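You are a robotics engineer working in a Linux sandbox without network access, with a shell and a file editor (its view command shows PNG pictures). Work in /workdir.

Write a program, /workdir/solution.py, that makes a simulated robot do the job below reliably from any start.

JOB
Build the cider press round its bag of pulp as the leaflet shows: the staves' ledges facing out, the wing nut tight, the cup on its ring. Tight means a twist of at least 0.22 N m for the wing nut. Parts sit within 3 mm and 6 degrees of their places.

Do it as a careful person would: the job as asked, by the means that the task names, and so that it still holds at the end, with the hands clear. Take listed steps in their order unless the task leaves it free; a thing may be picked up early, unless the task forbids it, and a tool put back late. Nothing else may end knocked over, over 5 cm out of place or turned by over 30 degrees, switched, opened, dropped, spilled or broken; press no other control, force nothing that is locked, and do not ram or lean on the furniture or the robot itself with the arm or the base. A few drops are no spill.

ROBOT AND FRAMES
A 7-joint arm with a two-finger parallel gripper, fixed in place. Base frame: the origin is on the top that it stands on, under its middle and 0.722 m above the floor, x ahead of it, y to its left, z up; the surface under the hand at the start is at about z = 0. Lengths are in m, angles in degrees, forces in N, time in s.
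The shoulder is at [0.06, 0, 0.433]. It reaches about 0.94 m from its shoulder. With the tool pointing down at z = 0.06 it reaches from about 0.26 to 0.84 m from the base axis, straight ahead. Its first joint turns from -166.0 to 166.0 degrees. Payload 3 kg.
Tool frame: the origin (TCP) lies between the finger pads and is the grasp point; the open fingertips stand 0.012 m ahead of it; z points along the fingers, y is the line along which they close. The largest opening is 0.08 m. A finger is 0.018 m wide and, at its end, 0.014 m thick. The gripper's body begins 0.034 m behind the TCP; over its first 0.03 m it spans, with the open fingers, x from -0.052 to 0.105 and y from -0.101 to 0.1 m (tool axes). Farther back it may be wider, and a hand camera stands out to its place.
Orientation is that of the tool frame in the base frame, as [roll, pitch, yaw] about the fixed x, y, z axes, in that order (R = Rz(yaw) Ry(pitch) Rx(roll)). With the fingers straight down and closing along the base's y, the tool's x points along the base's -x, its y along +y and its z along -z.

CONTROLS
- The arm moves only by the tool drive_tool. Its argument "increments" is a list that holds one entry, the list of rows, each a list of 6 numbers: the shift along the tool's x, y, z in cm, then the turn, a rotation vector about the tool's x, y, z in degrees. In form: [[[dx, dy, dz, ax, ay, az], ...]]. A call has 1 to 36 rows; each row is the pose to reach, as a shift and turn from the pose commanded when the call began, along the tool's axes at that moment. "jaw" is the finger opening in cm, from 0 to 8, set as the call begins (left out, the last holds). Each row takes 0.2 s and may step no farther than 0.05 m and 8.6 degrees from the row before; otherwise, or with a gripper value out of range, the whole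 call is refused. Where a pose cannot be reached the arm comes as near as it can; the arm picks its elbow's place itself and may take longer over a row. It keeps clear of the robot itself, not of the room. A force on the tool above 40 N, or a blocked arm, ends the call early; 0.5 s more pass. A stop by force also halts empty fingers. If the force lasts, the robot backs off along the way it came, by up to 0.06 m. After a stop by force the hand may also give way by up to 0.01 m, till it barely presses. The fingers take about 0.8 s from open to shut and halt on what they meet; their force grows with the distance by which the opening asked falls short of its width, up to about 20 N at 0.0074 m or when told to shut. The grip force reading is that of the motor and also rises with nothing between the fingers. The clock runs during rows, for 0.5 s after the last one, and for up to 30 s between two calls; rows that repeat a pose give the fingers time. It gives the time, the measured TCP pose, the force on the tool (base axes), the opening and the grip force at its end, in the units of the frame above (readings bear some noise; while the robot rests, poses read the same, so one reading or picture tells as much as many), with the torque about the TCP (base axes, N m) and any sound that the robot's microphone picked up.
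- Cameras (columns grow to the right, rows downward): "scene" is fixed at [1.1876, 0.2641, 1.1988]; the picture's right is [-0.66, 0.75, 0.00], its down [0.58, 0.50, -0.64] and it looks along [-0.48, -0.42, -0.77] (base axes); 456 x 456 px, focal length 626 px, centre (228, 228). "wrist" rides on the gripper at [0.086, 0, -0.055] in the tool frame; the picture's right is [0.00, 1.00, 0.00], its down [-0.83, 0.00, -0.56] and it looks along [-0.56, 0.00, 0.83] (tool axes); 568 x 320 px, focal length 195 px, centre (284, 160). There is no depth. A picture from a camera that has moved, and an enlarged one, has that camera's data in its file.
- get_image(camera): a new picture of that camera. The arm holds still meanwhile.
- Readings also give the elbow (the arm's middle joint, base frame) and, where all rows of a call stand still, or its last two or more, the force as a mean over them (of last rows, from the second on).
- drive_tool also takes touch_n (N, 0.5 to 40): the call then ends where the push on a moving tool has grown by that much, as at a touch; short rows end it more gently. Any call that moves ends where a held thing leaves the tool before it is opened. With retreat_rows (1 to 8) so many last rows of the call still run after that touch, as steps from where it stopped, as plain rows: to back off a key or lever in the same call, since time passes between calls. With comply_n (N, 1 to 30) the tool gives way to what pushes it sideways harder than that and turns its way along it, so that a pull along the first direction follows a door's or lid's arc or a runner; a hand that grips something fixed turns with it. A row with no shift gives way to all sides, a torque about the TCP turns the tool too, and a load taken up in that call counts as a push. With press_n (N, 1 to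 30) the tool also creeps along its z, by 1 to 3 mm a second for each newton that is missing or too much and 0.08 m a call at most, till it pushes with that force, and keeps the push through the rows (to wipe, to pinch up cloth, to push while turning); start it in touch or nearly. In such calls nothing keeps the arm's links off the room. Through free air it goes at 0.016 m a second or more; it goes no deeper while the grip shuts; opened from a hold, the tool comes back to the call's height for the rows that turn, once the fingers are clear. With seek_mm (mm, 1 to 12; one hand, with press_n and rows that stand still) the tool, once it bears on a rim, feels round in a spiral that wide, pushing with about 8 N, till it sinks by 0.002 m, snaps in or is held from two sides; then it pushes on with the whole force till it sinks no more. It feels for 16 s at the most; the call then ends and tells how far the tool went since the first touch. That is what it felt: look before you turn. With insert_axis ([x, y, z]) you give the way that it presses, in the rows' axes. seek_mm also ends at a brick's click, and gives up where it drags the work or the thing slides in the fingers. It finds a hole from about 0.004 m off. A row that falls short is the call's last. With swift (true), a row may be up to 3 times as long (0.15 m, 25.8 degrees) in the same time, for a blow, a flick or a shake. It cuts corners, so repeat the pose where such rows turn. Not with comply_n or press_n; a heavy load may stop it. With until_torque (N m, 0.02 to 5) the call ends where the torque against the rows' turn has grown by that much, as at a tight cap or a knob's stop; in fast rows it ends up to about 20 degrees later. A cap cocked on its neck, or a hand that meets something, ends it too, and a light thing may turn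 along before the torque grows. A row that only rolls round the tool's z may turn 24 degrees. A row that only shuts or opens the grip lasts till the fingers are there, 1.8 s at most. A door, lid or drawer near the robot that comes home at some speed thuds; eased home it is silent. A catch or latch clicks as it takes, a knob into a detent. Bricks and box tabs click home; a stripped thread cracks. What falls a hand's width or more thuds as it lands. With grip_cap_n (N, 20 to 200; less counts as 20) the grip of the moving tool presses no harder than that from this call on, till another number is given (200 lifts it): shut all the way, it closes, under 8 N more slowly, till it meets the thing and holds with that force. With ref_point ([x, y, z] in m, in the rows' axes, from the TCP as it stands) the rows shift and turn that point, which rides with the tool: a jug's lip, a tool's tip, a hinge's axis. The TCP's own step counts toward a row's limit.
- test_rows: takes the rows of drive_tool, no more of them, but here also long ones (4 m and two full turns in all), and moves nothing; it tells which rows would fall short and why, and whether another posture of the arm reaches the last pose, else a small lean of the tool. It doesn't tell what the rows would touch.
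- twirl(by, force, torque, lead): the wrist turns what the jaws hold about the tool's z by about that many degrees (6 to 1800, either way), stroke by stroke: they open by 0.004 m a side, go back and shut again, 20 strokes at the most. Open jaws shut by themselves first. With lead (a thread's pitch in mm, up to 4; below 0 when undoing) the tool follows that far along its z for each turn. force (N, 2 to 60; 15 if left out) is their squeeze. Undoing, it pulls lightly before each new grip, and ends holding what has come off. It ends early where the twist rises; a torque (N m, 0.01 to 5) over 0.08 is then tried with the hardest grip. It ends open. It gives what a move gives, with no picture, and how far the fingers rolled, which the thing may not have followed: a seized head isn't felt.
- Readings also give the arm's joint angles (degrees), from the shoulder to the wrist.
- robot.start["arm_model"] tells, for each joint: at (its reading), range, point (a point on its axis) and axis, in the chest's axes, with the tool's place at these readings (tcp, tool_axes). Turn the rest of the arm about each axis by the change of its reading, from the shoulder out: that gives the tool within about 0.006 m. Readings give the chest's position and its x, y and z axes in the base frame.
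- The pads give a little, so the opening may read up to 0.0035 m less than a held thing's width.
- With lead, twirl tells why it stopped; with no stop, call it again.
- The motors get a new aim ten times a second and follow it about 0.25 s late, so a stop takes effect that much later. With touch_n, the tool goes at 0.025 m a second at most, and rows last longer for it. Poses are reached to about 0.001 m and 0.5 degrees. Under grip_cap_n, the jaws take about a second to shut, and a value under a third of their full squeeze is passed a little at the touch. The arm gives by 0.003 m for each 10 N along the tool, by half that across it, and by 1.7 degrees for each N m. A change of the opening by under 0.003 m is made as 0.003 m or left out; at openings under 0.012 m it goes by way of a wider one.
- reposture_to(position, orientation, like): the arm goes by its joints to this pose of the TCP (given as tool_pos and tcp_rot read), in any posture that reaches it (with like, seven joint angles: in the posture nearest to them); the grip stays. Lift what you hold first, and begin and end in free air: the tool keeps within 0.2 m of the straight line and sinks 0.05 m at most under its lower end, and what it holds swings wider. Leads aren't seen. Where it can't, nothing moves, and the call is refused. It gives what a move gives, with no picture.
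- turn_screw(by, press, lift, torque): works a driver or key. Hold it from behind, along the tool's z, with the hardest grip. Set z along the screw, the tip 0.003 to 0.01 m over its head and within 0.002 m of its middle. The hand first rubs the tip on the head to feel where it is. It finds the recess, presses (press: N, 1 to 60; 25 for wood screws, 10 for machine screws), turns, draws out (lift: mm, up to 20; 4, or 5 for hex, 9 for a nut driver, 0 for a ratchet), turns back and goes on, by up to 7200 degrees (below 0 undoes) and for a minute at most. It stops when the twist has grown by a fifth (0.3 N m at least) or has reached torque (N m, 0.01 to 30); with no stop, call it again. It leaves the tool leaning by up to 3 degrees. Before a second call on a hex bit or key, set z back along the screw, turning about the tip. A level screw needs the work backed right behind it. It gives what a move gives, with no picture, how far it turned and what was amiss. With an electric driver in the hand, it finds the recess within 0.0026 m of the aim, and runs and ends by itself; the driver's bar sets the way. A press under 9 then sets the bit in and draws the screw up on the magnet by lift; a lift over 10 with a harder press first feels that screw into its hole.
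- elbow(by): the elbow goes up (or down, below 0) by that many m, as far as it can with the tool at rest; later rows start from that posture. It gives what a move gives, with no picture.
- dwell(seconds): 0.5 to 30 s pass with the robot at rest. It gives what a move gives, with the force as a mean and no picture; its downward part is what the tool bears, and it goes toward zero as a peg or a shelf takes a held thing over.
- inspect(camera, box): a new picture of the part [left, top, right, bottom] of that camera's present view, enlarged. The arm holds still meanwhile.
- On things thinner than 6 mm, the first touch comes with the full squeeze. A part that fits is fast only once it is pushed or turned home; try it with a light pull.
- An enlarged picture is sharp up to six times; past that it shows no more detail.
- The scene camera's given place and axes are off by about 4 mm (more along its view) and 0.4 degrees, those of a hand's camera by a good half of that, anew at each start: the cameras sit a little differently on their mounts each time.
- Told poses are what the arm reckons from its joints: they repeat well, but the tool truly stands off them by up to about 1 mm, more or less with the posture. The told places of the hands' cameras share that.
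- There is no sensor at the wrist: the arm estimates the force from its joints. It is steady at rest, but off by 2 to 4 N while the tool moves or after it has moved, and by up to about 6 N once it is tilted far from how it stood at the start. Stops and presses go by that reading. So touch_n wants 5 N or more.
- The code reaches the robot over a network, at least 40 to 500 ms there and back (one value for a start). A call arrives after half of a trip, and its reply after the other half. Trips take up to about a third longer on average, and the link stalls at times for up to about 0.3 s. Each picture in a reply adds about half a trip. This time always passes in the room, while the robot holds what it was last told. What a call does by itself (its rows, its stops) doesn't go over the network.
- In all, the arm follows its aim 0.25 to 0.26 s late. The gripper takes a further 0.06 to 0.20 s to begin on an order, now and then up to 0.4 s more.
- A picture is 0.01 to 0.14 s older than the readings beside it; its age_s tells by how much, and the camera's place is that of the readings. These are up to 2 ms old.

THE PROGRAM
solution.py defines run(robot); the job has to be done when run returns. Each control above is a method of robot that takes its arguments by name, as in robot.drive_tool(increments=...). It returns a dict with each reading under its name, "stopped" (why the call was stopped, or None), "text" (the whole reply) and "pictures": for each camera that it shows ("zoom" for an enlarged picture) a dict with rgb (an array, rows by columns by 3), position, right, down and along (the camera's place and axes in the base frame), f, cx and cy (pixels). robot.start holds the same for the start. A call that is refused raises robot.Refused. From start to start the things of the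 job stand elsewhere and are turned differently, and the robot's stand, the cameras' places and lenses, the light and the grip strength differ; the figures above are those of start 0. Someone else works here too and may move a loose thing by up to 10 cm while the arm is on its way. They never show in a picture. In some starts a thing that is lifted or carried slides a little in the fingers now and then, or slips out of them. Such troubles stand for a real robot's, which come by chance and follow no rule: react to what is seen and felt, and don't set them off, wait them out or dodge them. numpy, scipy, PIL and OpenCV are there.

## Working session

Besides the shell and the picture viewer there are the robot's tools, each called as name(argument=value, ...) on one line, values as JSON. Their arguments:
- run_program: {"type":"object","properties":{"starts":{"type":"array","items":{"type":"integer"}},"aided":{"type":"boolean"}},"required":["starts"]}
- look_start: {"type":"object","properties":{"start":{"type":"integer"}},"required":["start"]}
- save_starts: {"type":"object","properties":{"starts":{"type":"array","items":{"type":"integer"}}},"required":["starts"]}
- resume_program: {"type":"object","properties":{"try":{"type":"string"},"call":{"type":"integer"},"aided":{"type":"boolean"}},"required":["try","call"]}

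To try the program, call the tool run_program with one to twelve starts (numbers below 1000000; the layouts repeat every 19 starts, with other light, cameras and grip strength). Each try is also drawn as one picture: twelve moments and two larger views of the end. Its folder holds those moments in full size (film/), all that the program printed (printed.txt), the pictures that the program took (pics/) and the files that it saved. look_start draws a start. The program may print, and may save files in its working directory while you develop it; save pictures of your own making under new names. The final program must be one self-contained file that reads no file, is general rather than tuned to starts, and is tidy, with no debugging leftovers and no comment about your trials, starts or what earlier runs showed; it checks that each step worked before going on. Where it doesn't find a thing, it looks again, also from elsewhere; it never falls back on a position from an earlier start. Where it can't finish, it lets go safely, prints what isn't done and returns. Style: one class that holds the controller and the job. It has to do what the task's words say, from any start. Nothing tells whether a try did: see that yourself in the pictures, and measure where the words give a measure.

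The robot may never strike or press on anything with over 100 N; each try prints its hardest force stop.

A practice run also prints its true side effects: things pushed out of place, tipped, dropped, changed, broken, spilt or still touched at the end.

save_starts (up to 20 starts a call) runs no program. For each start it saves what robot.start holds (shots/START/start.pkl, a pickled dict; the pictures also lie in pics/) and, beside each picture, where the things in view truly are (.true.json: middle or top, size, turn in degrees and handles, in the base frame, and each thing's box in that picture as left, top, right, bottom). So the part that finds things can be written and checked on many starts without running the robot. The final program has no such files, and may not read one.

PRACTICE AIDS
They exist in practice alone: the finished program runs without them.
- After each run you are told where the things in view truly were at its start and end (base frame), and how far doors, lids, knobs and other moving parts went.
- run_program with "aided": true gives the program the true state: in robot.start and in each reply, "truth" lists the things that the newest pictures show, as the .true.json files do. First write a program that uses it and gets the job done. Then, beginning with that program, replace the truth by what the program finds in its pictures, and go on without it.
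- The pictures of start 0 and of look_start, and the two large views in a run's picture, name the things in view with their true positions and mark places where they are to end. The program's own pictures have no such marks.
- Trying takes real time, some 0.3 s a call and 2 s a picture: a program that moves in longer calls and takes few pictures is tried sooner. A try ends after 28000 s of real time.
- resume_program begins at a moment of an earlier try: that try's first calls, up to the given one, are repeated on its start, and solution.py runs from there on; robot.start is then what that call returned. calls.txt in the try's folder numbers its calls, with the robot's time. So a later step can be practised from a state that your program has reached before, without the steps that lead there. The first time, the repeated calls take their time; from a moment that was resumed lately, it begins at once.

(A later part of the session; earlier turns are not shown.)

```bash
cd /workdir; cat dev/p7_plan.py
```

```text
    # ------------------------------------------------------------ choosing grips

    def station(self, name, ways, grip, clutter, seated):
        """How the hand can serve a part at the end of one of its ways: come or go open, go or come loaded."""
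        tool = ways[0][-1] @ grip.pose
        if tool[2, 2] > -0.45 or not clears_part(name, grip):
            return None
        least, options = self.caution * (1.3 if seated else 2.5) * MM, []
        for play in (0.002, 0.004) if seated else (0.0035, 0.006, 0.01):
            opening = min(grip.width + 2 * play, 0.08)
            room = self.hand_room(tool, opening, clutter, 70)
            if room < least:
                break
            options.append((0.006 / room + (0.002 if seated else 0.006) / play, opening, room))
        if not options or not len(self.postures(tool)):
            return None
        cost, opening, room = min(options)
        cost += 2 * (1 + tool[2, 2]) + 2 * (seated and name == "stave" and grip.pose[0, 0] < 0)
        for rank, way in enumerate(ways):
            parts = [twisted(a, twist_between(a, b) * share) for a, b in zip(way, way[1:]) for share in (0, 0.4, 0.7, 0.9)]
            if any(self.hand_room(at @ grip.pose, grip.width, clutter) < least for at in parts):
                continue
            if name != "cup" and seated or self.lifts_clear(name, parts, way[-1], clutter):
                for back in (0.1, 0.06):
                    joints = self.reach(clutter, tool @ shift(z=-back), tool, *[at @ grip.pose for at in way[-2::-1]])
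                    if joints is not None:
                        cost += self.strain(joints).max() + 0.3 * rank + 5 * (0.1 - back)
                        return Record(way=way, opening=opening, room=room, back=back, joints=joints, cost=cost)
        return None

    def reach(self, clutter, *tools):
        """The easiest postures that take the tool through those poses, from the first in free air."""
        shunned = any(np.less(gap(tool, other), (0.02, 12)).all() for tool in tools for other in self.shunned)
        if not shunned and self.air(tools[0][None], clutter)[0] > 0.01 * self.caution - 0.014:
            joints = self.postures(*tools)
            for row in joints[:len(joints) * 3 // 4 + 1:len(joints) // 16 + 1]:
                if self.arm_room(row, clutter).min() > 0.01 * self.caution:
                    return row
        return None

    def lifts_clear(self, name, poses, rest, clutter):
        least = min(clearance(SHAPES[name], rest, clutter) - MM, 0.004)
        return all(clearance(SHAPES[name], at, clutter) >= least for at in poses)

    def ways_to(self, at, grip):
        """Ways by which a loose part can come down to that pose, or be lifted from it; a stretched arm draws it in."""
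        back, out = -(at @ grip.pose)[:3, 2] * (X + Y), (at[:3, 3] - SHOULDER) * (X + Y)
        inward = [-0.11 * unit(out) + 0.11 * Z] * int(np.linalg.norm(out) > 0.72)
        raised = [[pose(step) @ at, at] for step in [*inward, 0.13 * Z, 0.07 * Z]]
        return raised + [[pose(0.1 * back + 0.09 * Z) @ at, pose(0.05 * back + 0.012 * Z) @ at, shift(z=0.008) @ at, at]]

    def served(self, name, site, grip, clutter):
        key = (site.pose @ grip.pose + 1).round(4).tobytes()
        if key not in site.stations:
            site.stations[key] = self.station(name, site.ways or self.ways_to(site.pose, grip), grip, clutter, bool(site.seat))
        return site.stations[key]

    def best_move(self, name, start, goals, clutter):
        """The best grip and ways to take a part from its start to one of the goals."""
        best, tried = None, 0
        for grip in grips_for(name):
            if best and (tried > 30 or grip.cost + 2 > best.cost):
                break
            if goals[0].seat and not grip.final:
                continue
            pick = self.served(name, start, grip, clutter)
            for goal in goals if pick else ():
                if best and grip.cost + pick.cost + 0.9 > best.cost:
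                    break
                drop = self.served(name, goal, grip, clutter)
                if drop and (not best or grip.cost + pick.cost + drop.cost < best.cost):
                    best = Record(grip=grip, pick=pick, drop=drop, goal=goal, cost=grip.cost + pick.cost + drop.cost)
            tried += bool(pick and best)
        return best

    def chain(self, name, start, levels, clutter):
        """The first of the moves that take a part through one site of each level, with the cost of the worst."""
        stages = levels[0]
        while stages:
            move = self.best_move(name, start, stages, clutter)
            if not move or len(levels) == 1:
                return move
            after = self.chain(name, move.goal, levels[1:], clutter)
            if after and after.pick.cost < 5:
                move.cost = max(move.cost, after.cost)
                return move
            stages = [stage for stage in stages if stage.stations is not move.goal.stations]
        return None

    def free_spot(self, thing, clutter):
        """A level, handy place with room all round, to set a part down and grip it anew."""
        spots = lattice(self.mat.pose @ shift(0, 0.1), 0.46, 0.33, 0.02).reshape(-1, 3)
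        border = 0.1 if thing.name == "hoop" else 0.06
        spots = spots[ground(self.mat, spots, border) == ground(self.mat, spots, -border)]
        spots[:, 2] = ground(self.mat, spots)
        near, near_tall = (cKDTree(clutter.marks[:2, clutter.marks[2] > height].T).query(spots[:, :2])[0] for height in (-1, 0.06))
        room = np.minimum(np.minimum(near, near_tall - 0.05), 0.12)
        reach = np.linalg.norm((spots - SHOULDER)[:, :2], axis=1)
        merit = room - 2 * np.maximum(border + 0.01 - room, 0) - 3 * (reach - 0.52) ** 2
        return spots[np.argmax(merit + self.random.normal(0, 0.005 / self.caution, len(spots)))]

    def stages(self, thing, seat, spot, attitude):
        """Sites for the part at that spot, at all turns."""
        rest, stations = resting(thing.shape, attitude), {}
        if thing.name in ROUND and abs(attitude[2, 2]) > 0.7:
            return [site(pose(spot) @ rest @ twin, stations=stations) for twin in seat.twins]
        return [site(pose(spot) @ turn(Z, yaw) @ rest) for yaw in range(0, 360, 30)]

    def seats(self, seat):
        """Sites for a part in its seat, each way round that it fits."""
        stand, stations = self.stand.pose, {}
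        return [site(stand @ seat.pose @ twin, [[stand @ at @ twin for at in way] for way in seat.ways], seat, stations)
                for twin in seat.twins]

    def plan_drop(self, goal, seat):
        """How to put the part down as it lies in the fingers: at the goal if that can be done, else on a free spot."""
        part, clutter = self.held, self.clutter()
        grip = Record(pose=inverse(self.hold), width=self.grip.width, clear=True)
        choices = [self.seats(seat) if goal.seat else [site(goal.pose)]] if goal else []
        for attitude in (UPRIGHT, squared(part.pose)) * 3:
            choices.append(self.stages(part, seat, self.free_spot(part, clutter), attitude))
        for sites, self.caution in product(choices, (1.0, 0.6, 0.3)):
            drops = [Record(**vars(drop), goal=place) for place in sites
                     for drop in [self.station(part.name, place.ways or self.ways_to(place.pose, grip), grip, clutter,
                                               bool(place.seat))] if drop]
            for drop in sorted(drops, key=lambda d: d.cost + np.abs(d.joints[-1] - self.joints).max() / 300)[:2]:
                if self.route(self.joints, drop.joints[-1], clutter):
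                    return drop
        raise Impasse(f"there is nowhere to put the {part.name} down")

    def plan(self, things, seat, last=None):
        """The next move toward filling the seat, and the part that it is for.

        A part goes straight to the seat if it can, else by way of free spots, else it is first tipped up or brought clear.
        What the last move was meant to make possible is tried first.
        """
        name, rounds = seat.name, [(things, caution, (0, 1, 1, 2)) for caution in (1.0, 0.6, 0.3)]
        if last and last.goal and not last.goal.seat:
            rounds = [([last.thing], caution, (0, 1, 1)[:2 * last.depth - 1]) for caution in (1.0, 0.6)] + rounds
        elif last and not last.goal:
            rounds = [([last.thing], caution, (0, 1, 1, 2)) for caution in (1.0, 0.6)] + rounds
        for parts, self.caution, depths in rounds:
            seats, clutter = self.seats(seat), self.clutter(*parts)
            easiest = min((grip.cost + drop.cost for grip in grips_for(name) if grip.final for goal in seats[:4]
                           for drop in [self.served(name, goal, grip, clutter)] if drop), default=None)
            if easiest is None:
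                continue
            starts = [(thing, site(thing.pose), self.clutter(thing)) for thing in parts]
            options = []
            for depth, (thing, start, clutter) in product(depths, starts):
                spot, attitudes = self.free_spot(thing, clutter), [squared(thing.pose), UPRIGHT][2 - depth:]
                levels = [self.stages(thing, seat, spot, attitude) for attitude in attitudes]
                move = self.chain(name, start, [*levels, seats], clutter)
                if move:
                    move.thing, move.depth, move.cost = thing, depth, move.cost + 2.5 * depth
                    options.append(move)
                    if move.cost < easiest + 5 + 2.5 * depth:
                        break
            if options:
                return min(options, key=lambda option: option.cost)
            for thing, _, clutter in starts:
                move = self.plan_tip(thing, clutter)
                if not move and parts is things:
                    shifted = last and last.goal and gap(last.goal.pose, thing.pose)[0] < 0.03
                    move = not shifted and self.plan_shift(thing, seat, clutter) or self.plan_drag(thing, clutter)
                if move:
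                    return move
        raise Impasse(f"there is no way to bring a {name} to its place")

    def plan_slide(self, at, clutter):
        """The best grip and way to slide the cup from that pose on the board onto its ring."""
        home, slides, self.caution = pose((self.stand.pose @ LEAFLET[-1].pose - at)[:3, 3]) @ at, [], 1.0
        for grip in grips_for("cup"):
            if grip.final and (len(slides) < 20 or grip.cost < slides[0].grip.cost + 1):
                above = at @ grip.pose @ shift(z=-0.08) @ inverse(grip.pose)
                slide = self.station("cup", [[above, at, home]], grip, clutter, True)
                if slide and self.hand_room(at @ grip.pose, slide.opening, clutter, 70) > 0.003:
                    slides.append(Record(**vars(slide), grip=grip))
        return min(slides, key=lambda slide: slide.cost + slide.grip.cost, default=None)

    def plan_tip(self, thing, clutter):
        """A move that sets an overturned part down at such a lean that it falls toward upright when let go."""
        shape, start, spot = thing.shape, site(thing.pose), self.free_spot(thing, clutter)
        leans = () if thing.name == "stave" else range(10, int(angle(thing.pose[:3, 2], Z)) - 20, 5)
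        for lean, axis in product(leans, (Y, -Y, X, -X)):
            rests = [resting(shape, turn(axis, lean + more)) for more in (-5, 0, 7)]
            if np.diff([carry(rest, shape.skin.mean(0))[2] for rest in rests]).min() > 0:
                sites = [site(pose(spot + 0.004 * Z) @ turn(Z, yaw) @ rests[1]) for yaw in range(0, 360, 30)]
                move = self.best_move(thing.name, start, sites, clutter)
                if move:
                    move.thing, move.depth = thing, 1
                    return move
        return None

    def plan_shift(self, thing, seat, clutter):
        """A move that takes a part, lying as it does, to a free spot."""
        sites = self.stages(thing, seat, self.free_spot(thing, clutter), squared(thing.pose))
        move = self.best_move(thing.name, site(thing.pose), sites, clutter)
        return move and Record(**vars(move), thing=thing, depth=1)

    def cramp(self, name, at, clutter):
        """A rough measure of how much stands in the way of the plainest grips on a part at that pose."""
        grips = [grip for grip in grips_for(name) if at[2, :3] @ grip.pose[:3, 2] < -0.85]
        counts = [np.sum(gaps_to(hand_shape(round(grip.width / MM) + 8, 70), at @ grip.pose, clutter.marks) < 0.008)
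                  for grip in grips[::len(grips) // 14 + 1]]
        return np.sqrt(min(counts, default=0)) + 40 * max(0.28 - np.linalg.norm((at[:3, 3] - SHOULDER)[:2]), 0)

    def slides(self, name, at, clutter):
        """The free ways for a part over the ground, as lists of motions, each with whether it turns."""
        middle, corners = carry(at, SHAPES[name].centre), SHAPES[name].corners
        level = ground(self.mat, middle)
        for toward, speed, twist in product(range(0, 360, 30), (0.015, 0.005), (0,) if name in ROUND else (0, -12, 12)):
            motions = []
            for k in range(9 if twist or speed > 0.01 else 0):
                motion = pose(middle + k * speed * heading(toward)) @ turn(Z, k * twist) @ pose(-middle)
                if (ground(self.mat, carry(motion, middle), -0.01) < level * (k > 0)
                        or ground(self.mat, carry(motion @ at, corners)).max() > ground(self.mat, carry(at, corners)).max()
                        or not self.lifts_clear(name, [motion @ at], at, clutter)):
                    break
                motions.append(motion)
            yield motions, bool(twist)

    def settled(self, name, at, clutter):
        """The pose, or the level one that a leaning part takes there if nothing props it up any more."""
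        shape, middle = SHAPES[name], carry(at, SHAPES[name].centre)
        rest = pose(middle * (X + Y) + ground(self.mat, middle) * Z) @ resting(shape, squared(at))
        propped = gap(at, rest)[1] < 2 or on_brink(make_thing(name, rest), self.mat) or clearance(shape, rest, clutter) < 0
        return at if propped else rest

    def drags(self, name, at, clutter):
        """The drags that the arm can make, each with the best hold for it."""
        holds = []
        for tool, opening, firm in presses(name, at, int(1000 / self.caution ** 2), self.random):
            room = self.hand_room(tool, opening, clutter, 70)
            joints = self.reach(clutter, tool @ shift(z=-0.08), tool) if room > 0.004 * self.caution and len(holds) < 150 else None
            if joints is not None:
                holds.append((0.01 / room + self.strain(joints).max() + 3 * (1 + tool[2, 2]) - firm, tool, opening, firm))
        holds.sort(key=lambda hold: hold[0])
        for motions, turns in self.slides(name, at, clutter):
            done = 1
            for _, tool, opening, _ in [hold for hold in holds if hold[3] or not turns][:25]:
                tools = list(takewhile(lambda t: self.hand_room(t, opening, clutter, 70) > 0.004 * self.caution,
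                                       (motion @ tool for motion in motions)))
                joints = None
                while len(tools) > done and joints is None:
                    joints = self.reach(clutter, tool @ shift(z=-0.08), tool, tools[len(tools) // 2], tools[-1])
                    tools = tools[:-2] if joints is None else tools
                for k in range(done, len(tools)):
                    end = self.settled(name, motions[k] @ at, clutter)
                    yield Record(goal=None, tools=tools[:k + 1], opening=opening, end=end, joints=joints)
                done = max(done, len(tools))
                if done >= len(motions):
                    break

    def plan_drag(self, thing, clutter):
        """The first of the drags that bring a cramped part to where it can be gripped."""
        name, untried = thing.name, [(0, thing.pose, None)]
        for _ in range(5):
            if not untried:
                break
            _, at, first = untried.pop(0)
            options = [(self.cramp(name, drag.end, clutter) + 0.2 * len(drag.tools)
                        + on_brink(make_thing(name, drag.end), self.mat), drag.end, first or drag)
                       for drag in self.drags(name, at, clutter)]
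            for _, end, drag in sorted(options, key=lambda option: option[0])[:25]:
                picks = (self.served(name, site(end), grip, clutter) for grip in grips_for(name)[::3])
                if any(pick and pick.cost < 4 / self.caution for pick in picks):
                    drag.thing = thing
                    return drag
            untried = sorted([option for option in untried + options if np.greater(gap(option[1], at), (0.025, 20)).any()],
                             key=lambda option: option[0])
        return None
```

```bash
cd /workdir; sed -n 254,352p dev/p8_job.py; cat dev/t_drop.py
```

```text
        self.move(*lift, stride=0.015)
        self.measure_held()

    def drag(self, move):
        """Drags a part over the ground with the fingertips pressed on its top."""
        thing = move.thing
        start = self.approach(thing, move.tools[0], move.opening, move.joints[0])
        thing.lost, self.shunned = True, [*self.shunned, start]
        if self.feel(shift(z=-0.005) @ start) > 0.012 or not self.stopped:
            raise Mishap(f"the fingers did not come down on a {thing.name} as they should")
        tools = [self.aim @ inverse(move.tools[0]) @ tool for tool in move.tools]
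        self.move(*tools[1:], stride=0.004, swing=3, press_n=8)
        log("  dragged", self.stopped, self.force)
        self.above, thing.pose = self.aim @ shift(z=-0.08), self.aim @ inverse(tools[0]) @ thing.pose
        self.move(shift(z=0.006) @ self.aim, self.above, stride=0.015)
        self.confirm(thing)

    def release(self, drop):
        """Lets go of the part and draws the hand back."""
        part, self.held = self.held, None
        part.pose, self.above = self.tool @ self.hold, self.aim @ shift(z=-drop.back)
        self.jaws(drop.opening)
        self.move(self.aim @ shift(z=-0.03), stride=0.006)
        self.move(self.above)

    def set_down(self, drop):
        """Stands the held part on a free spot."""
        part, way = self.held, drop.way
        self.move(*[at @ inverse(self.hold) for at in [*way[:-1], shift(z=0.02) @ way[-1]][:len(way)]], stride=0.015)
        self.feel(shift(z=0.004) @ way[-1] @ inverse(self.hold), 0.004, 8)
        self.feel(shift(z=-0.004) @ way[-1] @ inverse(self.hold), force=5)
        self.release(drop)
        self.confirm(part)

    def over(self, place):
        """The tool's pose that has the held part at a pose in the stand's frame."""
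        return self.stand.pose @ place @ inverse(self.hold)

    def line_up(self, place):
        """Brings the held part to a pose in the stand's frame, by what the camera sees of both."""
        for attempt in range(5):
            self.move(pose(RUN_UP) @ self.over(place), stride=0.012)
            self.move(self.over(place), stride=0.003, rest=1)
            self.measure_held()
            self.measure_stand()
            error = twist_between(self.stand.pose @ place, self.held.pose)
            log("  line up", 1000 * error[:3], np.degrees(error[3:]))
            if np.linalg.norm(error[:2]) < (0.5 + 0.1 * attempt) * MM and np.linalg.norm(error[3:]) < np.radians(1):
                return

    def insert(self, way):
        """Takes the held part down the way, given in the stand's frame, till it is felt to be home.

        Where it bears on a rim it is lifted and tried a little aside, mostly along the camera's line of sight.
        """
        for ahead, aside in PECKS:
            sight = bearing((inverse(self.stand.pose) @ self.aim)[:3, :3] @ (self.hold[:3, 3] - CAMERA[:3, 3]))
            self.line_up(pose((ahead * heading(sight) + aside * heading(sight + 90)) * MM) @ way[0])
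            for place in way[1:-1]:
                self.feel(self.over(place), 0.003, 8)
            home = self.over(way[-1])
            below = pose((self.aim - home)[:3, 3] * (X + Y) * (len(way) < 3) - 0.004 * Z) @ home
            self.feel(below, force=8)
            if 0.003 < (self.tool - home)[2, 3] < 0.55 * (way[-2] - way[-1])[2, 3]:
                self.feel(below, force=10)
            log("  seated?", 1000 * (self.tool[:3, 3] - home[:3, 3]), ahead, aside)
            if gap(self.tool, home)[0] < 0.003 + 0.001 * np.hypot(ahead, aside) / 2 or self.tool[2, 3] < home[2, 3]:
                return
            self.move(*map(self.over, way[-2::-1]), stride=0.005)
        raise Mishap(f"the {self.held.name} would not go home")

    def rolls(self, degrees, lead=0.0):
        """Poses that roll the tool about its own axis, and advance it by the lead for each turn."""
        return [self.aim @ shift(z=lead * a / 360) @ turn(Z, a) for a in np.linspace(0, degrees, 4)[1:]]

    def start_nut(self, way):
        """Sets the nut on the spindle with the wrist wound back, and turns it into the thread."""
        self.move(*self.rolls(STROKE[0] - 90 - self.joints[6]), swing=8)
        self.above, yaw = self.aim, bearing((inverse(self.stand.pose) @ self.aim @ self.hold)[:3, 0])
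        self.insert([pose(place[:3, 3]) @ turn(Z, yaw) for place in way])
        self.wind()

    def wind(self):
        """Turns the gripped nut on to the end of the wrist's stroke, unless the twist rises."""
        self.move(*self.rolls(STROKE[1] - self.joints[6], PITCH), swing=5.2, until_torque=0.6)
        log("    wound", bool(self.stopped), self.force, self.torque, self.joints[6], self.width)

    def hover(self, tools, clutter):
        """Takes the hand into the free air behind the handiest of those poses, and returns that one."""
        options = [(self.strain(rows).max() + 8 * (1 + tool[2, 2]), rows[0], tool) for tool in tools
                   for rows in [self.reach(clutter, tool @ shift(z=-0.06), tool)] if rows is not None]
        if not options:
            raise Impasse("the top of the press is out of reach")
        _, joints, tool = min(options, key=lambda option: option[0] + np.abs(option[1] - self.joints).max() / 300)
        self.travel(joints)
        return tool

    def tighten(self, nut):
        """Turns the nut down till the fingers slide round its hub, which takes about twice the twist that is asked.
import sys; sys.path.insert(0,'/workdir/dev')
from t_state import *
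from t_views import getview
def heldjob(run,n,state,width,like):
    job=getjob(run,state); R=glob.glob('/workdir/runs/%s*'%run)[0]; v,T,O,tag=getview(R,n)
    job.things=[make_thing(t.name,t.pose) for t in O+T]; job.mat=job.things[1]; job.stand=next(t for t in job.things if t.name=='stand')
    job.held=job.things[-1]; job.hold=inverse(v.tool)@job.held.pose; job.grip=Record(width=width); job.tool=job.aim=v.tool
    J=job.postures(v.tool)[:,0]; job.joints=J[np.abs(J-like).max(1).argmin()]
    return job
if __name__=='__main__':
  for a in (('041_start110',206,13,.056,[78,39,-16,158,-40,-9,-168]),('041_start104',100,7,.0318,[80,50,-28,129,144,33,-138])):
    job=heldjob(*a); print(job.joints,show(job.hold),np.abs(job.hold[:3,:3]@job.hold[:3,:3].T-np.eye(3)).max())
    cl=job.clutter(); print('freedom',job.freedom(job.joints[None],cl),job.air(job.tool[None],cl),job.arm_room(job.joints[None],cl))
    seat=next(s for s in LEAFLET if s.name==job.held.name); t0=time.time()
    r=job.route
    def route(*k):
        x=r(*k); print('route',k[1],x and len(x)); return x
    job.route=route
    try: d=job.plan_drop(None,seat); print(d.joints[-1])
    except Impasse as e: print(e)
    print(time.time()-t0)
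```

```bash
cd /workdir; cat dev/p6_control.py
```

```text
# ---------------------------------------------------------------- the controller and the job

RUN_UP = np.array([1.5, 1.5, 5]) * MM
PECKS = [(0, 0), (0, 0), (1.2, 0), (-1.2, 0), (0, 1), (0, -1), (2.4, 0), (-2.4, 0), (1.2, 1), (-1.2, -1), (1.2, -1), (-1.2, 1)]
PITCH, STROKE, NUT_LOW = 1.6 * MM, (-80, 100), 207.5 * MM
Mishap, Impasse = InterruptedError, LookupError


class CiderPress:
    """Drives the robot through the leaflet's steps."""

    def __init__(self, robot):
        self.robot = robot
        self.random = np.random.default_rng(0)
        self.limits = np.array(robot.start["arm_model"]["range"]).T
        self.mount = np.eye(4)
        self.things = [make_thing("pedestal", np.eye(4))]
        self.focal = robot.start["pictures"]["wrist"]["f"]
        self.caution, self.shunned, self.tight = 1.0, [], False
        self.mat = self.stand = self.footing = None
        self.held = self.hold = self.known_hold = self.grip = None
        self.opening = robot.start["width"]
        self.note(robot.start)
        self.aim = self.above = self.tool

    # ------------------------------------------------------------ moving

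    def note(self, reply):
        self.tool = pose(reply["tool_pos"], Rotation.from_euler("xyz", reply["tcp_rot"], degrees=True).as_matrix())
        self.joints = np.array(reply["joint angles"])
        self.force, self.torque = np.array(reply["ft_force"]), np.array(reply["ft_torque"])
        self.width = reply["width"]
        self.stopped = reply["stopped"]
        self.reply = reply
        log_stop(self)
        if self.held and self.width < max(self.grip.width - 0.005, 0.3 * self.grip.width):
            part, self.held, self.aim = self.held, None, self.tool
            part.pose, part.last, part.lost = NOWHERE, self.tool @ self.hold, True
            raise Mishap(f"the {part.name} slipped out of the fingers")

    def rows(self, poses):
        twists = [twist_between(np.eye(4), inverse(self.aim) @ p) for p in poses]
        return [[np.r_[100 * t[:3], np.degrees(t[3:])].round(4).tolist() for t in twists]]

    def move(self, *targets, stride=0.025, swing=7.0, rest=0, **options):
        """Moves the tool in straight lines. Only a move that feels its way (options) may be stopped."""
        poses = [self.aim]
        for target in targets:
            start = poses[-1]
            distance, degrees = gap(start, target)
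            count = int(max(distance / stride, degrees / swing)) + 1
            poses += [twisted(start, twist_between(start, target) * (k + 1) / count) for k in range(count)]
        poses = poses[1:] + poses[-1:] * rest
        while poses:
            part, poses = poses[:36], poses[36:]
            self.note(self.robot.drive_tool(increments=self.rows(part), **options))
            distance, degrees = gap(self.tool, part[-1])
            if self.stopped or distance > 0.008 or degrees > 4:
                self.aim = self.tool
                if options:
                    return
                self.shunned.append(poses[-1] if poses else part[-1])
                raise Mishap(f"the hand did not get where it was to go: {self.stopped}")
            self.aim = part[-1]

    def jaws(self, opening, **options):
        self.opening = min(opening, 0.08)
        self.move(self.aim, jaw=round(100 * self.opening, 3), **options)

    def travel(self, joints):
        """Takes the arm to that posture through free air, by a new route whenever it ends a stage in another posture."""
        clutter, target = self.clutter(), link_poses(joints)[7]
        for _ in range(8):
            route = self.route(self.joints, joints, clutter)
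            if route is None:
                break
            if all(map(self.swing_to, route)) or np.less(gap(self.aim, target), (0.002, 1)).all():
                return
        self.shunned.append(target)
        raise Mishap("no free way for the arm")

    def swing_to(self, joints, splits=2):
        """Goes to the posture by the joints, in stages where the tool's path would bulge or sag; whether it ended so."""
        line = np.linspace(self.joints, joints, 9)
        places, stage = link_poses(line)[:, 7, :3, 3], max(line[[4, 3, 5]], key=lambda posture: min(abs(posture[1]), 8))
        bulge = np.linalg.norm(places - np.linspace(places[0], places[-1], 9), axis=1).max()
        if bulge > 0.14 or places[:, 2].min() < places[[0, -1], 2].min() - 0.03:
            return self.swing_to(stage, splits) and self.swing_to(joints, splits)
        target = link_poses(joints)[7]
        angles, self.above = Rotation.from_matrix(target[:3, :3]).as_euler("xyz", degrees=True), None
        try:
            self.note(self.robot.reposture_to(position=target[:3, 3].tolist(), orientation=angles.tolist(), like=joints.tolist()))
        except self.robot.Refused:
            log("refused", self.joints, joints, splits)
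            if splits:
                return self.swing_to(stage, splits - 1) and self.swing_to(joints, splits - 1)
            self.move(*link_poses(line)[1:, 7], stride=0.015, swing=5)
        log_swing(self, joints)
        arrived = not self.stopped and gap(self.tool, target)[0] < 0.01
        self.aim = self.above = target if arrived else self.tool
        if not arrived:
            self.shunned.append(target)
            raise Mishap(f"the arm was stopped on its way: {self.stopped}")
        return np.abs(self.joints - joints).max() < 8

    # ------------------------------------------------------------ room for the arm and the hand

    def others(self, *skipped):
        return [t for t in self.things if t is not self.held and not any(t is s for s in skipped)]

    def clutter(self, *skipped):
        return make_clutter(self.others(*skipped))

    def floor(self, points):
        """Height up to which the room under the points counts as taken."""
        return ground(self.mat, points, 0.004) if self.mat else np.full(points.shape[:-1], 0.29)

    def room(self, centres, sizes, clutter):
        """The least free space round a set of balls (..., ball, 3)."""
        above = centres[..., 2] - self.floor(centres)
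        return (np.minimum(clutter.tree.query(centres, distance_upper_bound=0.15)[0], above) - sizes).min(-1)

    def arm_room(self, joints, clutter):
        """Free space round the arm's links, and between the hand and the arm."""
        frames = link_poses(joints)
        balls = arm_balls(frames)
        hand = np.einsum("nij,kj->nki", frames[:, 7, :3, :3], HAND_BALLS[:, :3]) + frames[:, None, 7, :3, 3]
        outer, sizes = np.concatenate([balls[:, 10:], hand], 1), np.r_[BALL_SIZE[10:], HAND_BALLS[:, 3]]
        column = np.clip(outer[..., 2:], 0.1, SHOULDER[2]) * Z + SHOULDER * (X + Y)
        girth = np.interp(outer[..., 2], (0.12, 0.2), (0.078, 0.06))
        to_column = (np.linalg.norm(outer - column, axis=2) - girth - sizes).min(1)
        to_arm = np.linalg.norm(outer[:, :, None] - balls[:, None, :4], axis=3) - BALL_SIZE[:4] - sizes[:, None]
        to_wrist = np.linalg.norm(hand[:, :, None] - balls[:, None, 7:11], axis=3) - BALL_SIZE[7:11] - HAND_BALLS[:, 3:]
        to_itself = np.minimum(to_column, to_arm.min((1, 2))) - 0.014 * self.caution
        return np.minimum.reduce([self.room(balls, BALL_SIZE, clutter), to_itself, to_wrist.min((1, 2)) + 0.02])

    def air(self, tools, clutter):
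        """Free space round the hand, and what it carries, at tool poses on its way."""
        balls = HAND_BALLS
        if self.held:
            points = carry(self.hold, self.held.shape.marks)
            balls = np.r_[balls, np.c_[points, np.full(len(points), 0.006)]]
        centres = np.einsum("nij,kj->nki", tools[:, :3, :3], balls[:, :3]) + tools[:, None, :3, 3]
        return self.room(centres, balls[:, 3], clutter)

    def hand_room(self, tool, opening, clutter, sweep=0):
        """Free space round the hand's true shape, up to 0.02 m. The fingertips may go near the ground."""
        hand = hand_shape(round(opening / MM), sweep)
        corners = carry(tool, hand.corners)
        height = corners[:, 2] - self.floor(corners)
        least = min(0.02, np.where(hand.corners[:, 2] > 0, 8 * (height - 0.7 * MM), height).min())
        return least if least < 0 else clearance(hand, tool, clutter, least)

    def strain(self, joints):
        """How awkward postures are: near the joints' ends, stretched, with the elbow aside or right over the shoulder."""
        spare = np.minimum(joints - self.limits[0], self.limits[1] - joints)
        return (np.sum(np.maximum(1 - spare / 25, 0) ** 2, -1) + np.maximum(1 - joints[..., 3] / 55, 0) ** 2 * 3
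                + (np.maximum(joints[..., 3] - 152, 0) / 8) ** 2 + (joints[..., 2] / 110) ** 2 + (joints[..., 4] / 200) ** 2
                + np.maximum(1 - np.abs(joints[..., 1]) / 6, 0))

    def postures(self, *tools):
        """The rows of postures that take the tool through those poses, the easiest first."""
        joints = np.stack([solve_arm(tool, ROLLS).reshape(-1, 7) for tool in tools], 1)
        valid = ((joints > self.limits[0] + 4) & (joints < self.limits[1] - 4)).all((1, 2)) & (joints[..., 3] > 36).all(1)
        joints = joints[valid & (np.abs(np.diff(joints, axis=1)) < 50).all((1, 2))]
        return joints[np.argsort(self.strain(joints).max(1))]

    def freedom(self, joints, clutter):
        """Free space round the arm, the hand and its load in each posture."""
        return np.minimum(self.air(link_poses(joints)[:, 7], clutter), self.arm_room(joints, clutter) + 0.012)

    def free_stretch(self, start, end, ends, clutter):
        """How far a line of postures keeps its height and its distance, or at least gains them near the route's ends."""
        joints = np.linspace(start, end, int(np.abs(end - start).max() / 2) + 3)
        places = link_poses(joints)[:, 7, :3, 3]
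        gone = np.linalg.norm(places[:, None] - ends.places, axis=2)
        needed = np.minimum(ends.margin, (ends.freedom - 0.003 + 0.1 * gone).min(1))
        lowest = np.minimum(0.18, (ends.places[:, 2] - 0.01 + 0.3 * gone).min(1))
        blocked = np.flatnonzero((self.freedom(joints, clutter) < needed) | (places[:, 2] < lowest))
        return joints[max(blocked[0] - 3, 0)] if len(blocked) else end

    def raised(self, joints, height, scatter=0.0):
        """The posture most like that one with the tool higher up and nearer to a handy reach; the tool leans if it must."""
        tool = link_poses(joints)[7]
        out = (tool[:3, 3] - SHOULDER) * (X + Y)
        step = np.clip(0.45 - np.linalg.norm(out), -height, height) * unit(out) / 2 + self.random.normal(height * Z, scatter)
        options = self.postures(pose(step) @ tool)[:, 0]
        costs = np.abs(options - joints).max(1) + 10 * self.strain(options)
        if costs.min(initial=np.inf) < 75:
            return options[costs.argmin()]
        rates = link_poses(joints + np.eye(7)[:4])[:, 7, :3, 3] - tool[:3, 3]
        return np.clip(joints + np.r_[np.linalg.lstsq(rates.T, step, 0.1)[0], 0, 0, 0], *(self.limits + DETOUR_MARGINS))

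    def route(self, start, end, clutter):
        """The postures by which to go to the end: by way of raised ones, or else as two trees of them find."""
        both = np.array([start, end])
        ends = Record(places=link_poses(both)[:, 7, :3, 3], freedom=self.freedom(both, clutter))
        trees = [[start]], [[end]]

        def grow(tree, aim):
            path = min(tree, key=lambda path: np.linalg.norm((path[-1] - aim) * JOINT_WEIGHTS))
            tree.append([*path, self.free_stretch(path[-1], aim, ends, clutter)])
            return tree[-1][-1]

        for attempt in range(400):
            side, ends.margin = attempt % 2, np.interp(attempt, (40, 250), (0.022, 0.011))
            if attempt < 7 or attempt % 6 < 2:
                aim = self.raised(both[side], 0.07 * (1 + (attempt - 1) // 2 % 3), 0.06 * (attempt > 6)) if attempt else start
            else:
                near = trees[side][self.random.integers(len(trees[side]))][-1]
                toward = (both[1 - side] - near) * self.random.random((16, 7)) + self.random.normal(0, 30, (16, 7))
                aims = np.clip(near + toward * self.random.uniform(0.2, 1), *(self.limits + DETOUR_MARGINS))
                aim = aims[np.argmax(np.minimum(self.freedom(aims, clutter), 0.07))]
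            aim = grow(trees[side], aim)
            if grow(trees[1 - side], aim) is aim:
                path, route = [*trees[0][-1], *trees[1][-1][-2::-1]], []
                while len(path) > 1:
                    path = path[next((k for k in range(len(path) - 1, 1, -1)
                                      if self.free_stretch(path[0], path[k], ends, clutter) is path[k]), 1):]
                    route.append(path[0])
                return route
        return None

    # ------------------------------------------------------------ looking

    def snap(self, points=None, margin=0.01):
        """A picture by the hand's camera, enlarged to the points, or to all above the fingers."""
        box_ = np.array([93, 0, 475, 215])
        if points is not None:
            camera = Record(pose=self.tool @ CAMERA @ self.mount, f=self.focal, centre=WRIST_SIZE / 2)
            pixels = project(camera, points)
            pad = margin * camera.f / np.linalg.norm(points - camera.pose[:3, 3], axis=1).min()
            low, high = np.clip([pixels.min(0) - pad, pixels.max(0) + pad], 0, WRIST_SIZE)
            half = WRIST_SIZE * np.clip(((high - low) / WRIST_SIZE).max(), 1 / 6, 1) / 2
            middle = np.clip((low + high) / 2, half, WRIST_SIZE - half)
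            box_ = np.r_[middle - half, middle + half]
        picture = self.robot.inspect(camera="wrist", box=np.round(box_).astype(int).tolist())["pictures"]["zoom"]
        view = make_view(picture, self.mount)
        self.aim = self.tool = view.tool = view.told @ inverse(CAMERA)
        view.blockers = [Record(shape=finger_shape(round(self.width / MM)), pose=view.tool)]
        return view

    def face(self, point, eyes, merit=None):
        """Takes the camera to the best of the eyes that it can reach, looking at the point."""
        clutter, options = self.clutter(), []
        for k, eye in enumerate(eyes):
            along = unit(point - eye)
            side = unit(np.cross(along, [0.6, 0.8, 0.01]))
            frame = pose(eye, np.c_[side, np.cross(along, side), along])
            tools = np.array([frame @ turn(Z, roll) @ inverse(SIGHT) for roll in range(0, 360, 30)])
            for tool in tools[self.air(tools, clutter) > 0.02]:
                joints = self.postures(tool)[:12, 0]
                if len(joints):
                    cost = self.strain(joints) + np.abs(joints - self.joints).max(1) / 70
                    options.append((cost.min() - (0 if merit is None else merit[k]), joints[cost.argmin()]))
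        for _, joints in sorted(options, key=lambda option: option[0])[:40]:
            if self.arm_room(joints[None], clutter)[0] > 0.02 and self.route(self.joints, joints, clutter):
                try:
                    self.travel(joints)
                    return True
                except Mishap as mishap:
                    print(f"Setback: {mishap}.")
        return False

    def survey_spots(self):
        """Points of the table to look at: those on or near the mat as the scene camera shows it."""
        spots = np.array([(x, y, 0) for x in np.arange(-0.3, 0.95, 0.2) for y in np.arange(-0.9, 0.95, 0.2)])
        reach = np.linalg.norm(spots[:, :2] - SHOULDER[:2], axis=1)
        spots = spots[(reach > 0.13) & (reach < 0.9)]
        scene = make_view(self.robot.start["pictures"]["scene"])
        cells = np.stack([*np.meshgrid(np.arange(-0.5, 1.2, 0.01), np.arange(-1.2, 1.2, 0.01)), np.zeros((240, 170))], -1)
        green = is_green(sample(scene, cells)) & in_frame(scene, cells) & (np.linalg.norm(cells, axis=2) < 1.1)
        green = cv2.morphologyEx(green.astype(np.uint8), cv2.MORPH_OPEN, np.ones((5, 5)))
        if green.sum() > 1000:
            spots = spots[cKDTree(cells[green > 0]).query(spots)[0] < 0.19]
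        return spots

    def survey(self, scatter=0.0):
        """Pictures of the whole table from above."""
        views, spots = [], [spot + self.random.normal(0, scatter, 3) * (X + Y) for spot in self.survey_spots()]
        while spots:
            here = (self.tool @ CAMERA)[:3, 3]
            spot = spots.pop(int(np.argmin([np.linalg.norm((s - here)[:2]) + 0.3 * np.radians(bearing(s - SHOULDER))
                                            for s in spots])))
            outward = unit((spot - SHOULDER) * (X + Y))
            aside = np.array([0, -0.1, 0.1, -0.2, 0.2, 0.3])
            if self.face(spot, [spot + 0.45 * Z + a * outward for a in aside], -6 * np.abs(aside)):
                views.append(self.snap())
        return views
```

```bash
cd /workdir; grep -n "slide" runs/041_start101/log.txt | head -3; awk '/== .* slide/{f=1} f' runs/041_start101/log.txt | cut -c1-200 | head -60
```

```text
987:== 1713 slide [ 0.  0. 26.][180.  30. 120.] 0.06 [  25.   23.   11.  144.   64.   29. -150.]
== 1713 slide [ 0.  0. 26.][180.  30. 120.] 0.06 [  25.   23.   11.  144.   64.   29. -150.]
  confirm cup [353.4 304.1  28.1][  -0.1   -0.1 -176.9] moved [0.0013, 1.13] support 0.85 64.31
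   [view 310]
  confirm cup [353.6 303.9  28.2][ -0.2  -0.  179.5] moved [0.0003, 3.65] support 0.89 124.17
   [view 311]
  feel None short [ 0.16  0.01 -0.82] force [-1.   1.6  1.5]
  feel None short [ 0.4   0.04 -0.59] force [-0.6  1.8  0.9]
  stand moved [ 0.6  -0.95  0.64  0.34  1.71 -1.33] support 0.68 279.46
   [view 312]
   [view 313]
  ring [ 0.1   0.16 -0.06] 0.85 38.31
  in seat [115.6  -0.6  18.5][ -0.  -0. -90.] [0.87] 61.49
  feel None short [0.79 0.36 0.01] force [0.5 1.8 0.7]
  feel None short [0.78 0.62 0.21] force [-0.7  2.3  1.4]
  stand moved [ 0.14 -0.26 -0.01 -0.   -0.05 -1.6 ] support 0.67 278.78
   [view 314]
   [view 315]
  ring [ 0.04  0.16 -0.05] 0.84 38.27
  in seat [115.9   0.9  18.5][ -0.  -0. -90.] [0.87] 62.48
  feel None short [ 1.19  0.07 -0.19] force [0.4 0.8 1.9]
  feel None short [1.12 1.07 0.11] force [0.  1.4 1.6]
  stand moved [-0.13 -0.04  0.23 -0.11 -0.02  0.33] support 0.69 278.67
   [view 316]
   [view 317]
  ring [-0.05  0.31 -0.35] 0.83 38.32
  in seat [115.6   2.3  18.5][  0.1  -0.1 -90.2] [0.88] 63.47
Setback: a cup does not sit as it should.
   swing off 7.48 [  90.   -8.   -6.  136.  -31.   56. -163.] [  98.   -8.  -13.  136.  -32.   57. -162.] None
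   swing off 4.67 [110. -26. -15. 157. -55.  62. -43.] [115. -27. -19. 157. -56.  64. -42.] None
cup [] [[0.03, False], [0.04, False], [0.15, False], [0.04, False], [0.04, False], [0.03, False], [0.05, False]]
  search cup 4 [['[300.3 307.   27. ][   0.    -0.2 -166.6]', 0.84]]
   [view 318]
   [view 319]
   [view 320]
   [view 321]
## state 16 time 1787.9 cpu 136
   swing off 3.01 [  81.   21.   -3.  112.  -24.   69. -113.] [  83.   21.   -6.  112.  -22.   68. -114.] None
   swing off 4.44 [109.   8. -16. 142. -57.  54. -71.] [113.   8. -21. 142. -56.  54. -72.] None
  final hoop [ -0.9   0.8 148.1][ -0.9  -0.8 179.5] [0.0011, 1.24] 0.7 361.0
  final half plate [  1.4  -0.1 145.8][ 0. -1.  1.] [0.0012, 1.43] 0.74 106.52
  final half plate [  0.2   0.3 146.4][   0.1   -0.1 -179.9] [0.0003, 0.23] 0.79 95.79
  final wing nut [  0.3   0.1 205.3][  0.6  -0.1 138.1] [0.0006, 0.56] 0.81 200.11
  final cup [116.5   2.6  17.4][  0.7   0.1 -76.7] [0.0027, 0.7] 0.82 116.64
  final disc [  1.5   0.8 193.4][  0.1   0.3 -99.8] [0.0018, 0.32] 0.82 98.64
  final block [  0.1 -17.8 173.1][ -1.8  -0.3 180. ] [0.0005, 1.85] 0.84 93.44
  final block [ -0.2  18.4 173.2][ 0.5  0.5 -0.1] [0.0005, 0.73] 0.81 85.5
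  final stave [-43.1 -42.7  65.5][  -0.    -0.2 -135.7] [0.0003, 0.7] 0.7 94.85
  final stave [-43.6  42.9  66. ][  0.7  -0.4 135.3] [0.0004, 0.9] 0.74 103.34
  final stave [ 42.3 -43.3  65.5][ -0.7   0.3 -44.2] [0.0001, 1.07] 0.76 99.69
  final stave [-60.5   0.9  66.6][ -0.1  -0.4 179.6] [0.0012, 0.55] 0.72 74.47
  final stave [61.9  0.2 65.3][-0.  -0.8  0.2] [0.0006, 0.81] 0.72 67.35
  final stave [-0.2 62.2 65.9][ 0.2 -0.7 89.4] [0.0009, 0.89] 0.76 78.47
  final stave [43.4 42.6 66.2][-0.3 -0.  44.2] [0.0006, 0.87] 0.75 80.42
  final stave [ -0.9 -62.1  66.1][ -0.3  -0.8 -89.7] [0.001, 0.9] 0.65 76.33
   [view 322]
   [view 323]
   [view 324]
   [view 325]
The press is built and its wing nut is tight.
## state 17 time 1800.3 cpu 137
```

```bash
cd /workdir; grep -n "^==\|Setback\|Mishap\|Impasse\|Error" runs/041_start108/log.txt | cut -c1-220 | tail -32; cat runs/041_start108/printed.txt | head -30
```

```text
143:== 283 stave seat [375.5 593.9   9. ][  0.    0.  159.1] grip [ 1.5  0.  90. ][180.  20.   0.] [ 85.  54. -22.  95.  -5.  34.  96.] [105.  25. -24. 142. 143. -16. -60.] 1.0 cpu 125
179:== 328 stave seat [219.3 631.6   9. ][  0.    0.  -27.1] grip [ 8.5  0.  72. ][180.  20.   0.] [  60.   51.   13.  101.   20.   29. -102.] [ -16.   28.   38.  147. -154.   -5.   84.] 1.0 cpu 127
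214:== 369 stave seat [355.6 534.    9. ][   0.     0.  -175.4] grip [10.  0. 72.][180.  10.   0.] [ 69.  44.  -7. 114. -13.  18.  72.] [  59.   21.   -8.  139.    8.   30. -180.] 1.0 cpu 129
249:== 410 stave seat [436.4 429.1   9. ][ 0.   0.  21.7] grip [11.5  0.  72. ][180.  10.   0.] [  42.   44.    5.  109.    1.   36. -156.] [  -4.   33.   59.  147.  -71.   40. -198.] 1.0 cpu 130
282:== 448 stave seat [183.4 434.2   9. ][0.  0.  9.9] grip [ 8.5  0.  78. ][180.   0.   0.] [  71.   31.    1.  141.   -4.    8. -114.] [  38.   23.   21.  140.  156.  -20. -144.] 1.0 cpu 132
324:== 493 stave stage [123.1 640.1  10.9][88.7 72.9 -0.2] grip [-13.   0.  48.][180. -90.   0.] [ 99.  53. -13. 108. -19.  21.  18.] [ 95.  49.   1. 116.  -2.  15. -84.] 1.0 cpu 137
343:== 528 stave stage [-43.8 555.5   6.5][-1.2 90.   0. ] grip [-9.5  0.  70. ][180. -60.   0.] [  70.   54.   19.  111.   35.   26. -132.] [69. 60. 13. 90. 32. 77. 30.] 1.0 cpu 142
362:== 560 stave seat [  7.8 536.3   0. ][  -0.    -0.  -150.5] grip [11.5  0.  72. ][180.  10.   0.] [100.  39.  -5. 126. -30.  13.  96.] [-41.  40.  61. 152. -67.  28. -54.] 1.0 cpu 145
410:== 609 hoop seat [360.8 745.5   9. ][   0.     0.  -104.8] grip [83.  0. 17.][180.  20.   0.] [ 64.  64.   4.  89.   2.   7. -12.] [  40.   17.   -0.  138.   20.   42. -156.] 1.0 cpu 147
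418:Setback: the hoop slipped out of the fingers.
433:== 682 hoop seat [356.2 733.1   9. ][ 0.  0. 75.] grip [-83.   0.  17.][180.  20. 180.] [ 64.  63.   4.  92.   2.   5. -12.] [  40.   17.   -0.  138.   20.   42. -156.] 1.0 cpu 208
444:Setback: the hoop slipped out of the fingers.
459:== 757 hoop seat [343.3 592.3   5.4][  0.3   0.4 -85.2] grip [-83.   0.  17.][180.   0. 180.] [  51.   74.   24.   68.  -33.   45. -192.] [ -19.   25.   53.  146.  -48.   27. -102.] 1.0 cpu 250
499:Setback: a hoop does not sit as it should.
518:== 859 half plate stage [ 272.8 -116.1    9. ][0.  0.  0.2] grip [26.  0. 27.][180.   0.   0.] [ -39.   38.    2.  143. -146.    2.  -72.] [ 98.  47.  -1. 120.   2.  13.  66.] 1.0 cpu 290
540:== 915 half plate seat [ 10.3 550.4   0. ][   0.     0.  -150.1] grip [ 26. -20.  30.][180. -20.  90.] [ 99.  52.   0. 101. -10.  46. -12.] [   1.   22.   29.  139. -150.  -14.  -90.] 1.0 cpu 292
571:== 957 half plate DRAG [214.  172.6   9. ][  0.    0.  -89.6] to [395.6  70.1  51.6][-177.7   -3.1  -99.3] 0.08 [  55.   36.   -8.  146.  136.    1. -168.] 1.0
582:== 985 half plate stage [317.7 113.5   9. ][  0.    0.  -90.7] grip [26.  0. 27.][-180.  -10. -180.] [ -23.   43.   18.  144. -146.    4. -132.] [ 97.  46.   1. 118.   2.  26.   6.] 1.0 cpu 300
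603:== 1029 half plate seat [-11.2 488.6   0. ][ 0.   0.  90.1] grip [ 26.  -20.   34.5][180. -20.  90.] [ 73.  46.  19. 124.  27.  14.  60.] [ -5.  20.  61. 146. -38.  50.   0.] 1.0 cpu 304
640:== 1075 block seat [397.5 -72.5   9. ][  0.    0.  149.4] grip [20.  0. 18.][-180.  -10. -180.] [ 34.  45. -25. 141. 138.  15.  90.] [-33.  32.  74. 148. -42.  38.  78.] 1.0 cpu 307
671:== 1117 block DRAG [160.7 278.7   9. ][ 0.   0.  92.6] to [159.3 301.6  55.3][-153.1   -1.5 -159.9] 0.04 [ 80.  30.  -7. 154. -31.  22.  84.] 1.0
681:== 1144 block seat [159.7 321.9   9. ][ 0.   0.  92.5] grip [34.  0. 21.][-180.  -50. -180.] [ 83.  48.  -3. 117.  -8.  64.  -6.] [ 28.  21.   6. 130.  25.  74.  18.] 0.6 cpu 314
735:== 1195 disc seat [195.8 -27.7   9. ][ 0.   0.  88.6] grip [ 0.   0.  16.5][-180.   30. -100.] [ -19.   39.   -3.  166.  -34.    6. -156.] [ -41.   44.   78.  145.  -28.   54. -114.] 1.0 cpu 319
793:== 1262 wing nut seat [375.   55.9   9. ][   0.     0.  -115.1] grip [ 0.  0. 20.][-180.    0. -180.] [ 13.  42.   5. 133. 144.  -6. -12.] [130. -64. -87. 153. -75.  68. -78.] 1.0 cpu 321
926:== 1585 cup seat [285.8   5.3   9. ][ 0.   0.  93.1] grip [  2.8 -23.4  37. ][180. -10.  10.] [ -30.   40.   11.  144. -148.   -2. -156.] [ 52.  37.  -9. 130.  47.  21.  36.] 1.0 cpu 336
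936:Setback: the cup slid in the fingers.
945:Setback: the cup slid in the fingers.
949:Setback: the cup slid in the fingers.
957:== 1641 cup seat [ 47.6 537.7   0. ][   0.     0.  -176.7] grip [23.5 -1.2 37. ][180. -10.  90.] [ 94.  46.  -0. 115.   1.  29.   0.] [ 52.  37.  -9. 130.  47.  21.  36.] 1.0 cpu 346
973:== 1674 cup seat [-12.2 496.3   0. ][   0.     0.  -172.6] grip [22.5  6.9 37. ][180. -10. 110.] [103.  43.  -2. 124.  -4.  23. -12.] [ 52.  37.  -9. 130.  47.  21.  36.] 1.0 cpu 353
985:Setback: the cup slid in the fingers.
993:== 1714 cup seat [ 48.8 497.6   0. ][-0.  -0.  72.8] grip [ 5.3 22.9 37. ][180. -10. 170.] [ 88.  44.   4. 122.   5.  24.  24.] [ 52.  37.  -9. 130.  47.  21.  36.] 1.0 cpu 361
Setback: a part was not where it had been.
Setback: the hoop slipped out of the fingers.
Setback: the hoop slipped out of the fingers.
Setback: a hoop does not sit as it should.
Setback: the cup slid in the fingers.
Setback: the cup slid in the fingers.
Setback: the cup slid in the fingers.
Setback: the cup slid in the fingers.
The press is built and its wing nut is tight.
```

```bash
cd /workdir; cp -r dev /tmp/dev_bak_ctx15a; cat > /tmp/e1.py <<'EOF'
import sys; sys.path.insert(0,'/workdir/dev'); from ed import *
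sub('p7_plan','''        if tool[2, 2] > -0.45 or not clears_part(name, grip):''','''        if tool[2, 2] > (-0.3 if self.held else -0.45) or not clears_part(name, grip):''')
sub('p7_plan','''        choices = [self.seats(seat) if goal.seat else [site(goal.pose)]] if goal else []
        for attitude in (UPRIGHT, squared(part.pose)) * 3:
            choices.append(self.stages(part, seat, self.free_spot(part, clutter), attitude))
''','''        choices = [] if not goal else [self.seats(seat)] if goal.seat else [[site(shift(z=h) @ goal.pose)] for h in (0, 0.002)]
        for height, attitude in product((0, 0.002, 0.006), (UPRIGHT, squared(part.pose))):
            choices.append(self.stages(part, seat, self.free_spot(part, clutter) + height * Z, attitude))
''')
sub('p7_plan','''                    return drop
        raise Impasse(f"there is nowhere to put the {part.name} down")
''','''                    return drop
        return None
''')
sub('p8_job','''        drop = self.plan_drop(goal, seat)
        log("  drop"''','''        drop = self.plan_drop(goal, seat)
        if not drop and self.shunned:
            raise Impasse(f"there is nowhere to put the {part.name} down")
        if not drop:
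            self.lay_down()
            return
        log("  drop"''')
sub('p8_job','''    def over(self, place):''','''    def lay_down(self):
        """Sets the held part down right under the fingers, where no better spot can be reached."""
        self.held.lost = True
        self.feel(shift(z=-self.aim[2, 3]) @ self.aim, 0.005)
        self.release(Record(back=0.08, opening=self.width + 0.012))

    def over(self, place):''')
sub('p8_job','''                    self.feel(shift(z=-self.aim[2, 3]) @ self.aim, 0.005)
                    self.release(Record(back=0.08, opening=self.width + 0.012))
                return
''','''                    self.lay_down()
                return
''')
cut('p8_job','    def adjust(self','    def deliver(self','''    def level_shift(self, part, start, end):
        """The shift along the stand's board that takes the part's middle from one pose to another."""
        axes = self.stand.pose[:3, :2]
        return axes @ axes.T @ (carry(end, part.shape.centre) - carry(start, part.shape.centre))

    def adjust(self, part, place, tool, drop, most=0.012):
        """Grips a part again as the hand left it at that pose, and slides it to its place, till it is seen to be there."""
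        for attempt in range(3):
            error = np.linalg.norm(self.level_shift(part, part.pose, self.stand.pose @ place))
            if part.lost or not (1.3 + 0.25 * attempt) * MM < error < most or angle(part.pose[:3, 2], self.stand.pose[:3, 2]) > 4:
                return
            tool = pose(self.level_shift(part, tool @ self.hold, part.pose)) @ tool
            self.move(tool @ shift(z=-0.03))
            if self.feel(tool, 0.003, 8) > 0.003:
                self.move(self.above)
                return
            self.jaws(0)
            centred = pose(tool[:3, 1] * (inverse(tool) @ self.tool)[1, 3]) @ part.pose
            self.held, self.hold = part, inverse(self.tool) @ centred
            for _ in range(2):
                step = self.level_shift(part, self.tool @ self.hold, self.stand.pose @ place)
                if np.linalg.norm(step) > 0.5 * MM and not self.stopped:
                    self.feel(pose(step) @ self.aim, max(0.001, np.linalg.norm(step) / 11), 8)
            tool = self.aim
            self.release(drop)
            self.measure_placed(part, [make_thing(part.name, part.pose)])

''')
EOF
python3 /tmp/e1.py; export OMP_NUM_THREADS=1 OPENBLAS_NUM_THREADS=1; python3 dev/build.py; sed -i 's/try: d=job.plan_drop(None,seat); print(d.joints\[-1\])/try: d=job.plan_drop(None,seat); print(d and (d.joints[-1],show(d.way[-1])))/' dev/t_drop.py; timeout 500 python3 dev/t_drop.py; cat dev/t_slide.py; grep -n "BESIDE_RING" -A4 dev/p4*.py | head -30
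```

```text
2321 lines
[  61.72   19.96   -3.96  164.58  -44.69    5.56 -168.  ] [ 2.6  0.  13.6][180.    9.8   0.1] 1.3322676295501878e-15
freedom [0.] [0.] [0.06]
route [  94.68   27.58    2.93  126.75   -3.09   35.49 -180.  ] 3
(array([  94.68,   27.58,    2.93,  126.75,   -3.09,   35.49, -180.  ]), '[ -9.  507.4   2. ][  0.   0. 100.]')
0.5833907127380371
[  99.6    32.75  -46.98  140.9   125.36   27.38 -120.  ] [-60.6   0.4  38.5][-178.9   63.7 -179.3] 1.9984014443252818e-15
freedom [0.12] [0.12] [0.13]
route [36.12 45.24  0.49 93.01 31.95 98.66 24.  ] 2
(array([36.12, 45.24,  0.49, 93.01, 31.95, 98.66, 24.  ]), '[384.2 390.2   0. ][0. 0. 0.]')
0.3570728302001953
import sys; sys.path.insert(0,'/workdir/dev')
from t_state import *
for run in sys.argv[1:]:
    run=os.path.basename(run)
    if not os.path.exists('/workdir/runs/%s/state15.pk'%run): continue
    job=getjob(run,15); cup=next(t for t in job.things if t.name=='cup'); out=[]; t0=time.time()
    for spot in BESIDE_RING:
        s=job.plan_slide(job.stand.pose@spot.pose,job.clutter(cup))
        try: m=job.plan([cup],spot); m='%s %.1f'%('seat' if m.goal and m.goal.seat else 'other',getattr(m,'cost',0))
        except Impasse: m='NO'
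        out.append(('%.1f+%.1f op %.0f room %.1f'%(s.cost,s.grip.cost,s.opening*1e3,s.room*1e3) if s else 'none')+' park '+m)
    print(run,(job.stand.pose[:2,3]*1e3).round(),'%.0f'%bearing(job.stand.pose[:3,0]),' | '.join(out),'%.0fs'%(time.time()-t0),flush=True)
dev/p4b_grips.py:112:BESIDE_RING = [seat("cup", 0, (117, y, 18.5), 5, [(12, 0, 70), (0, 0, 8)]) for y in (55, -55)]
dev/p4b_grips.py-113-
dev/p4b_grips.py-114-
dev/p4b_grips.py-115-def site(at, ways=None, seat=None, stations=None):
dev/p4b_grips.py-116-    """A pose at which a part lies or is to lie, with what is known of how the hand can serve it there."""
```

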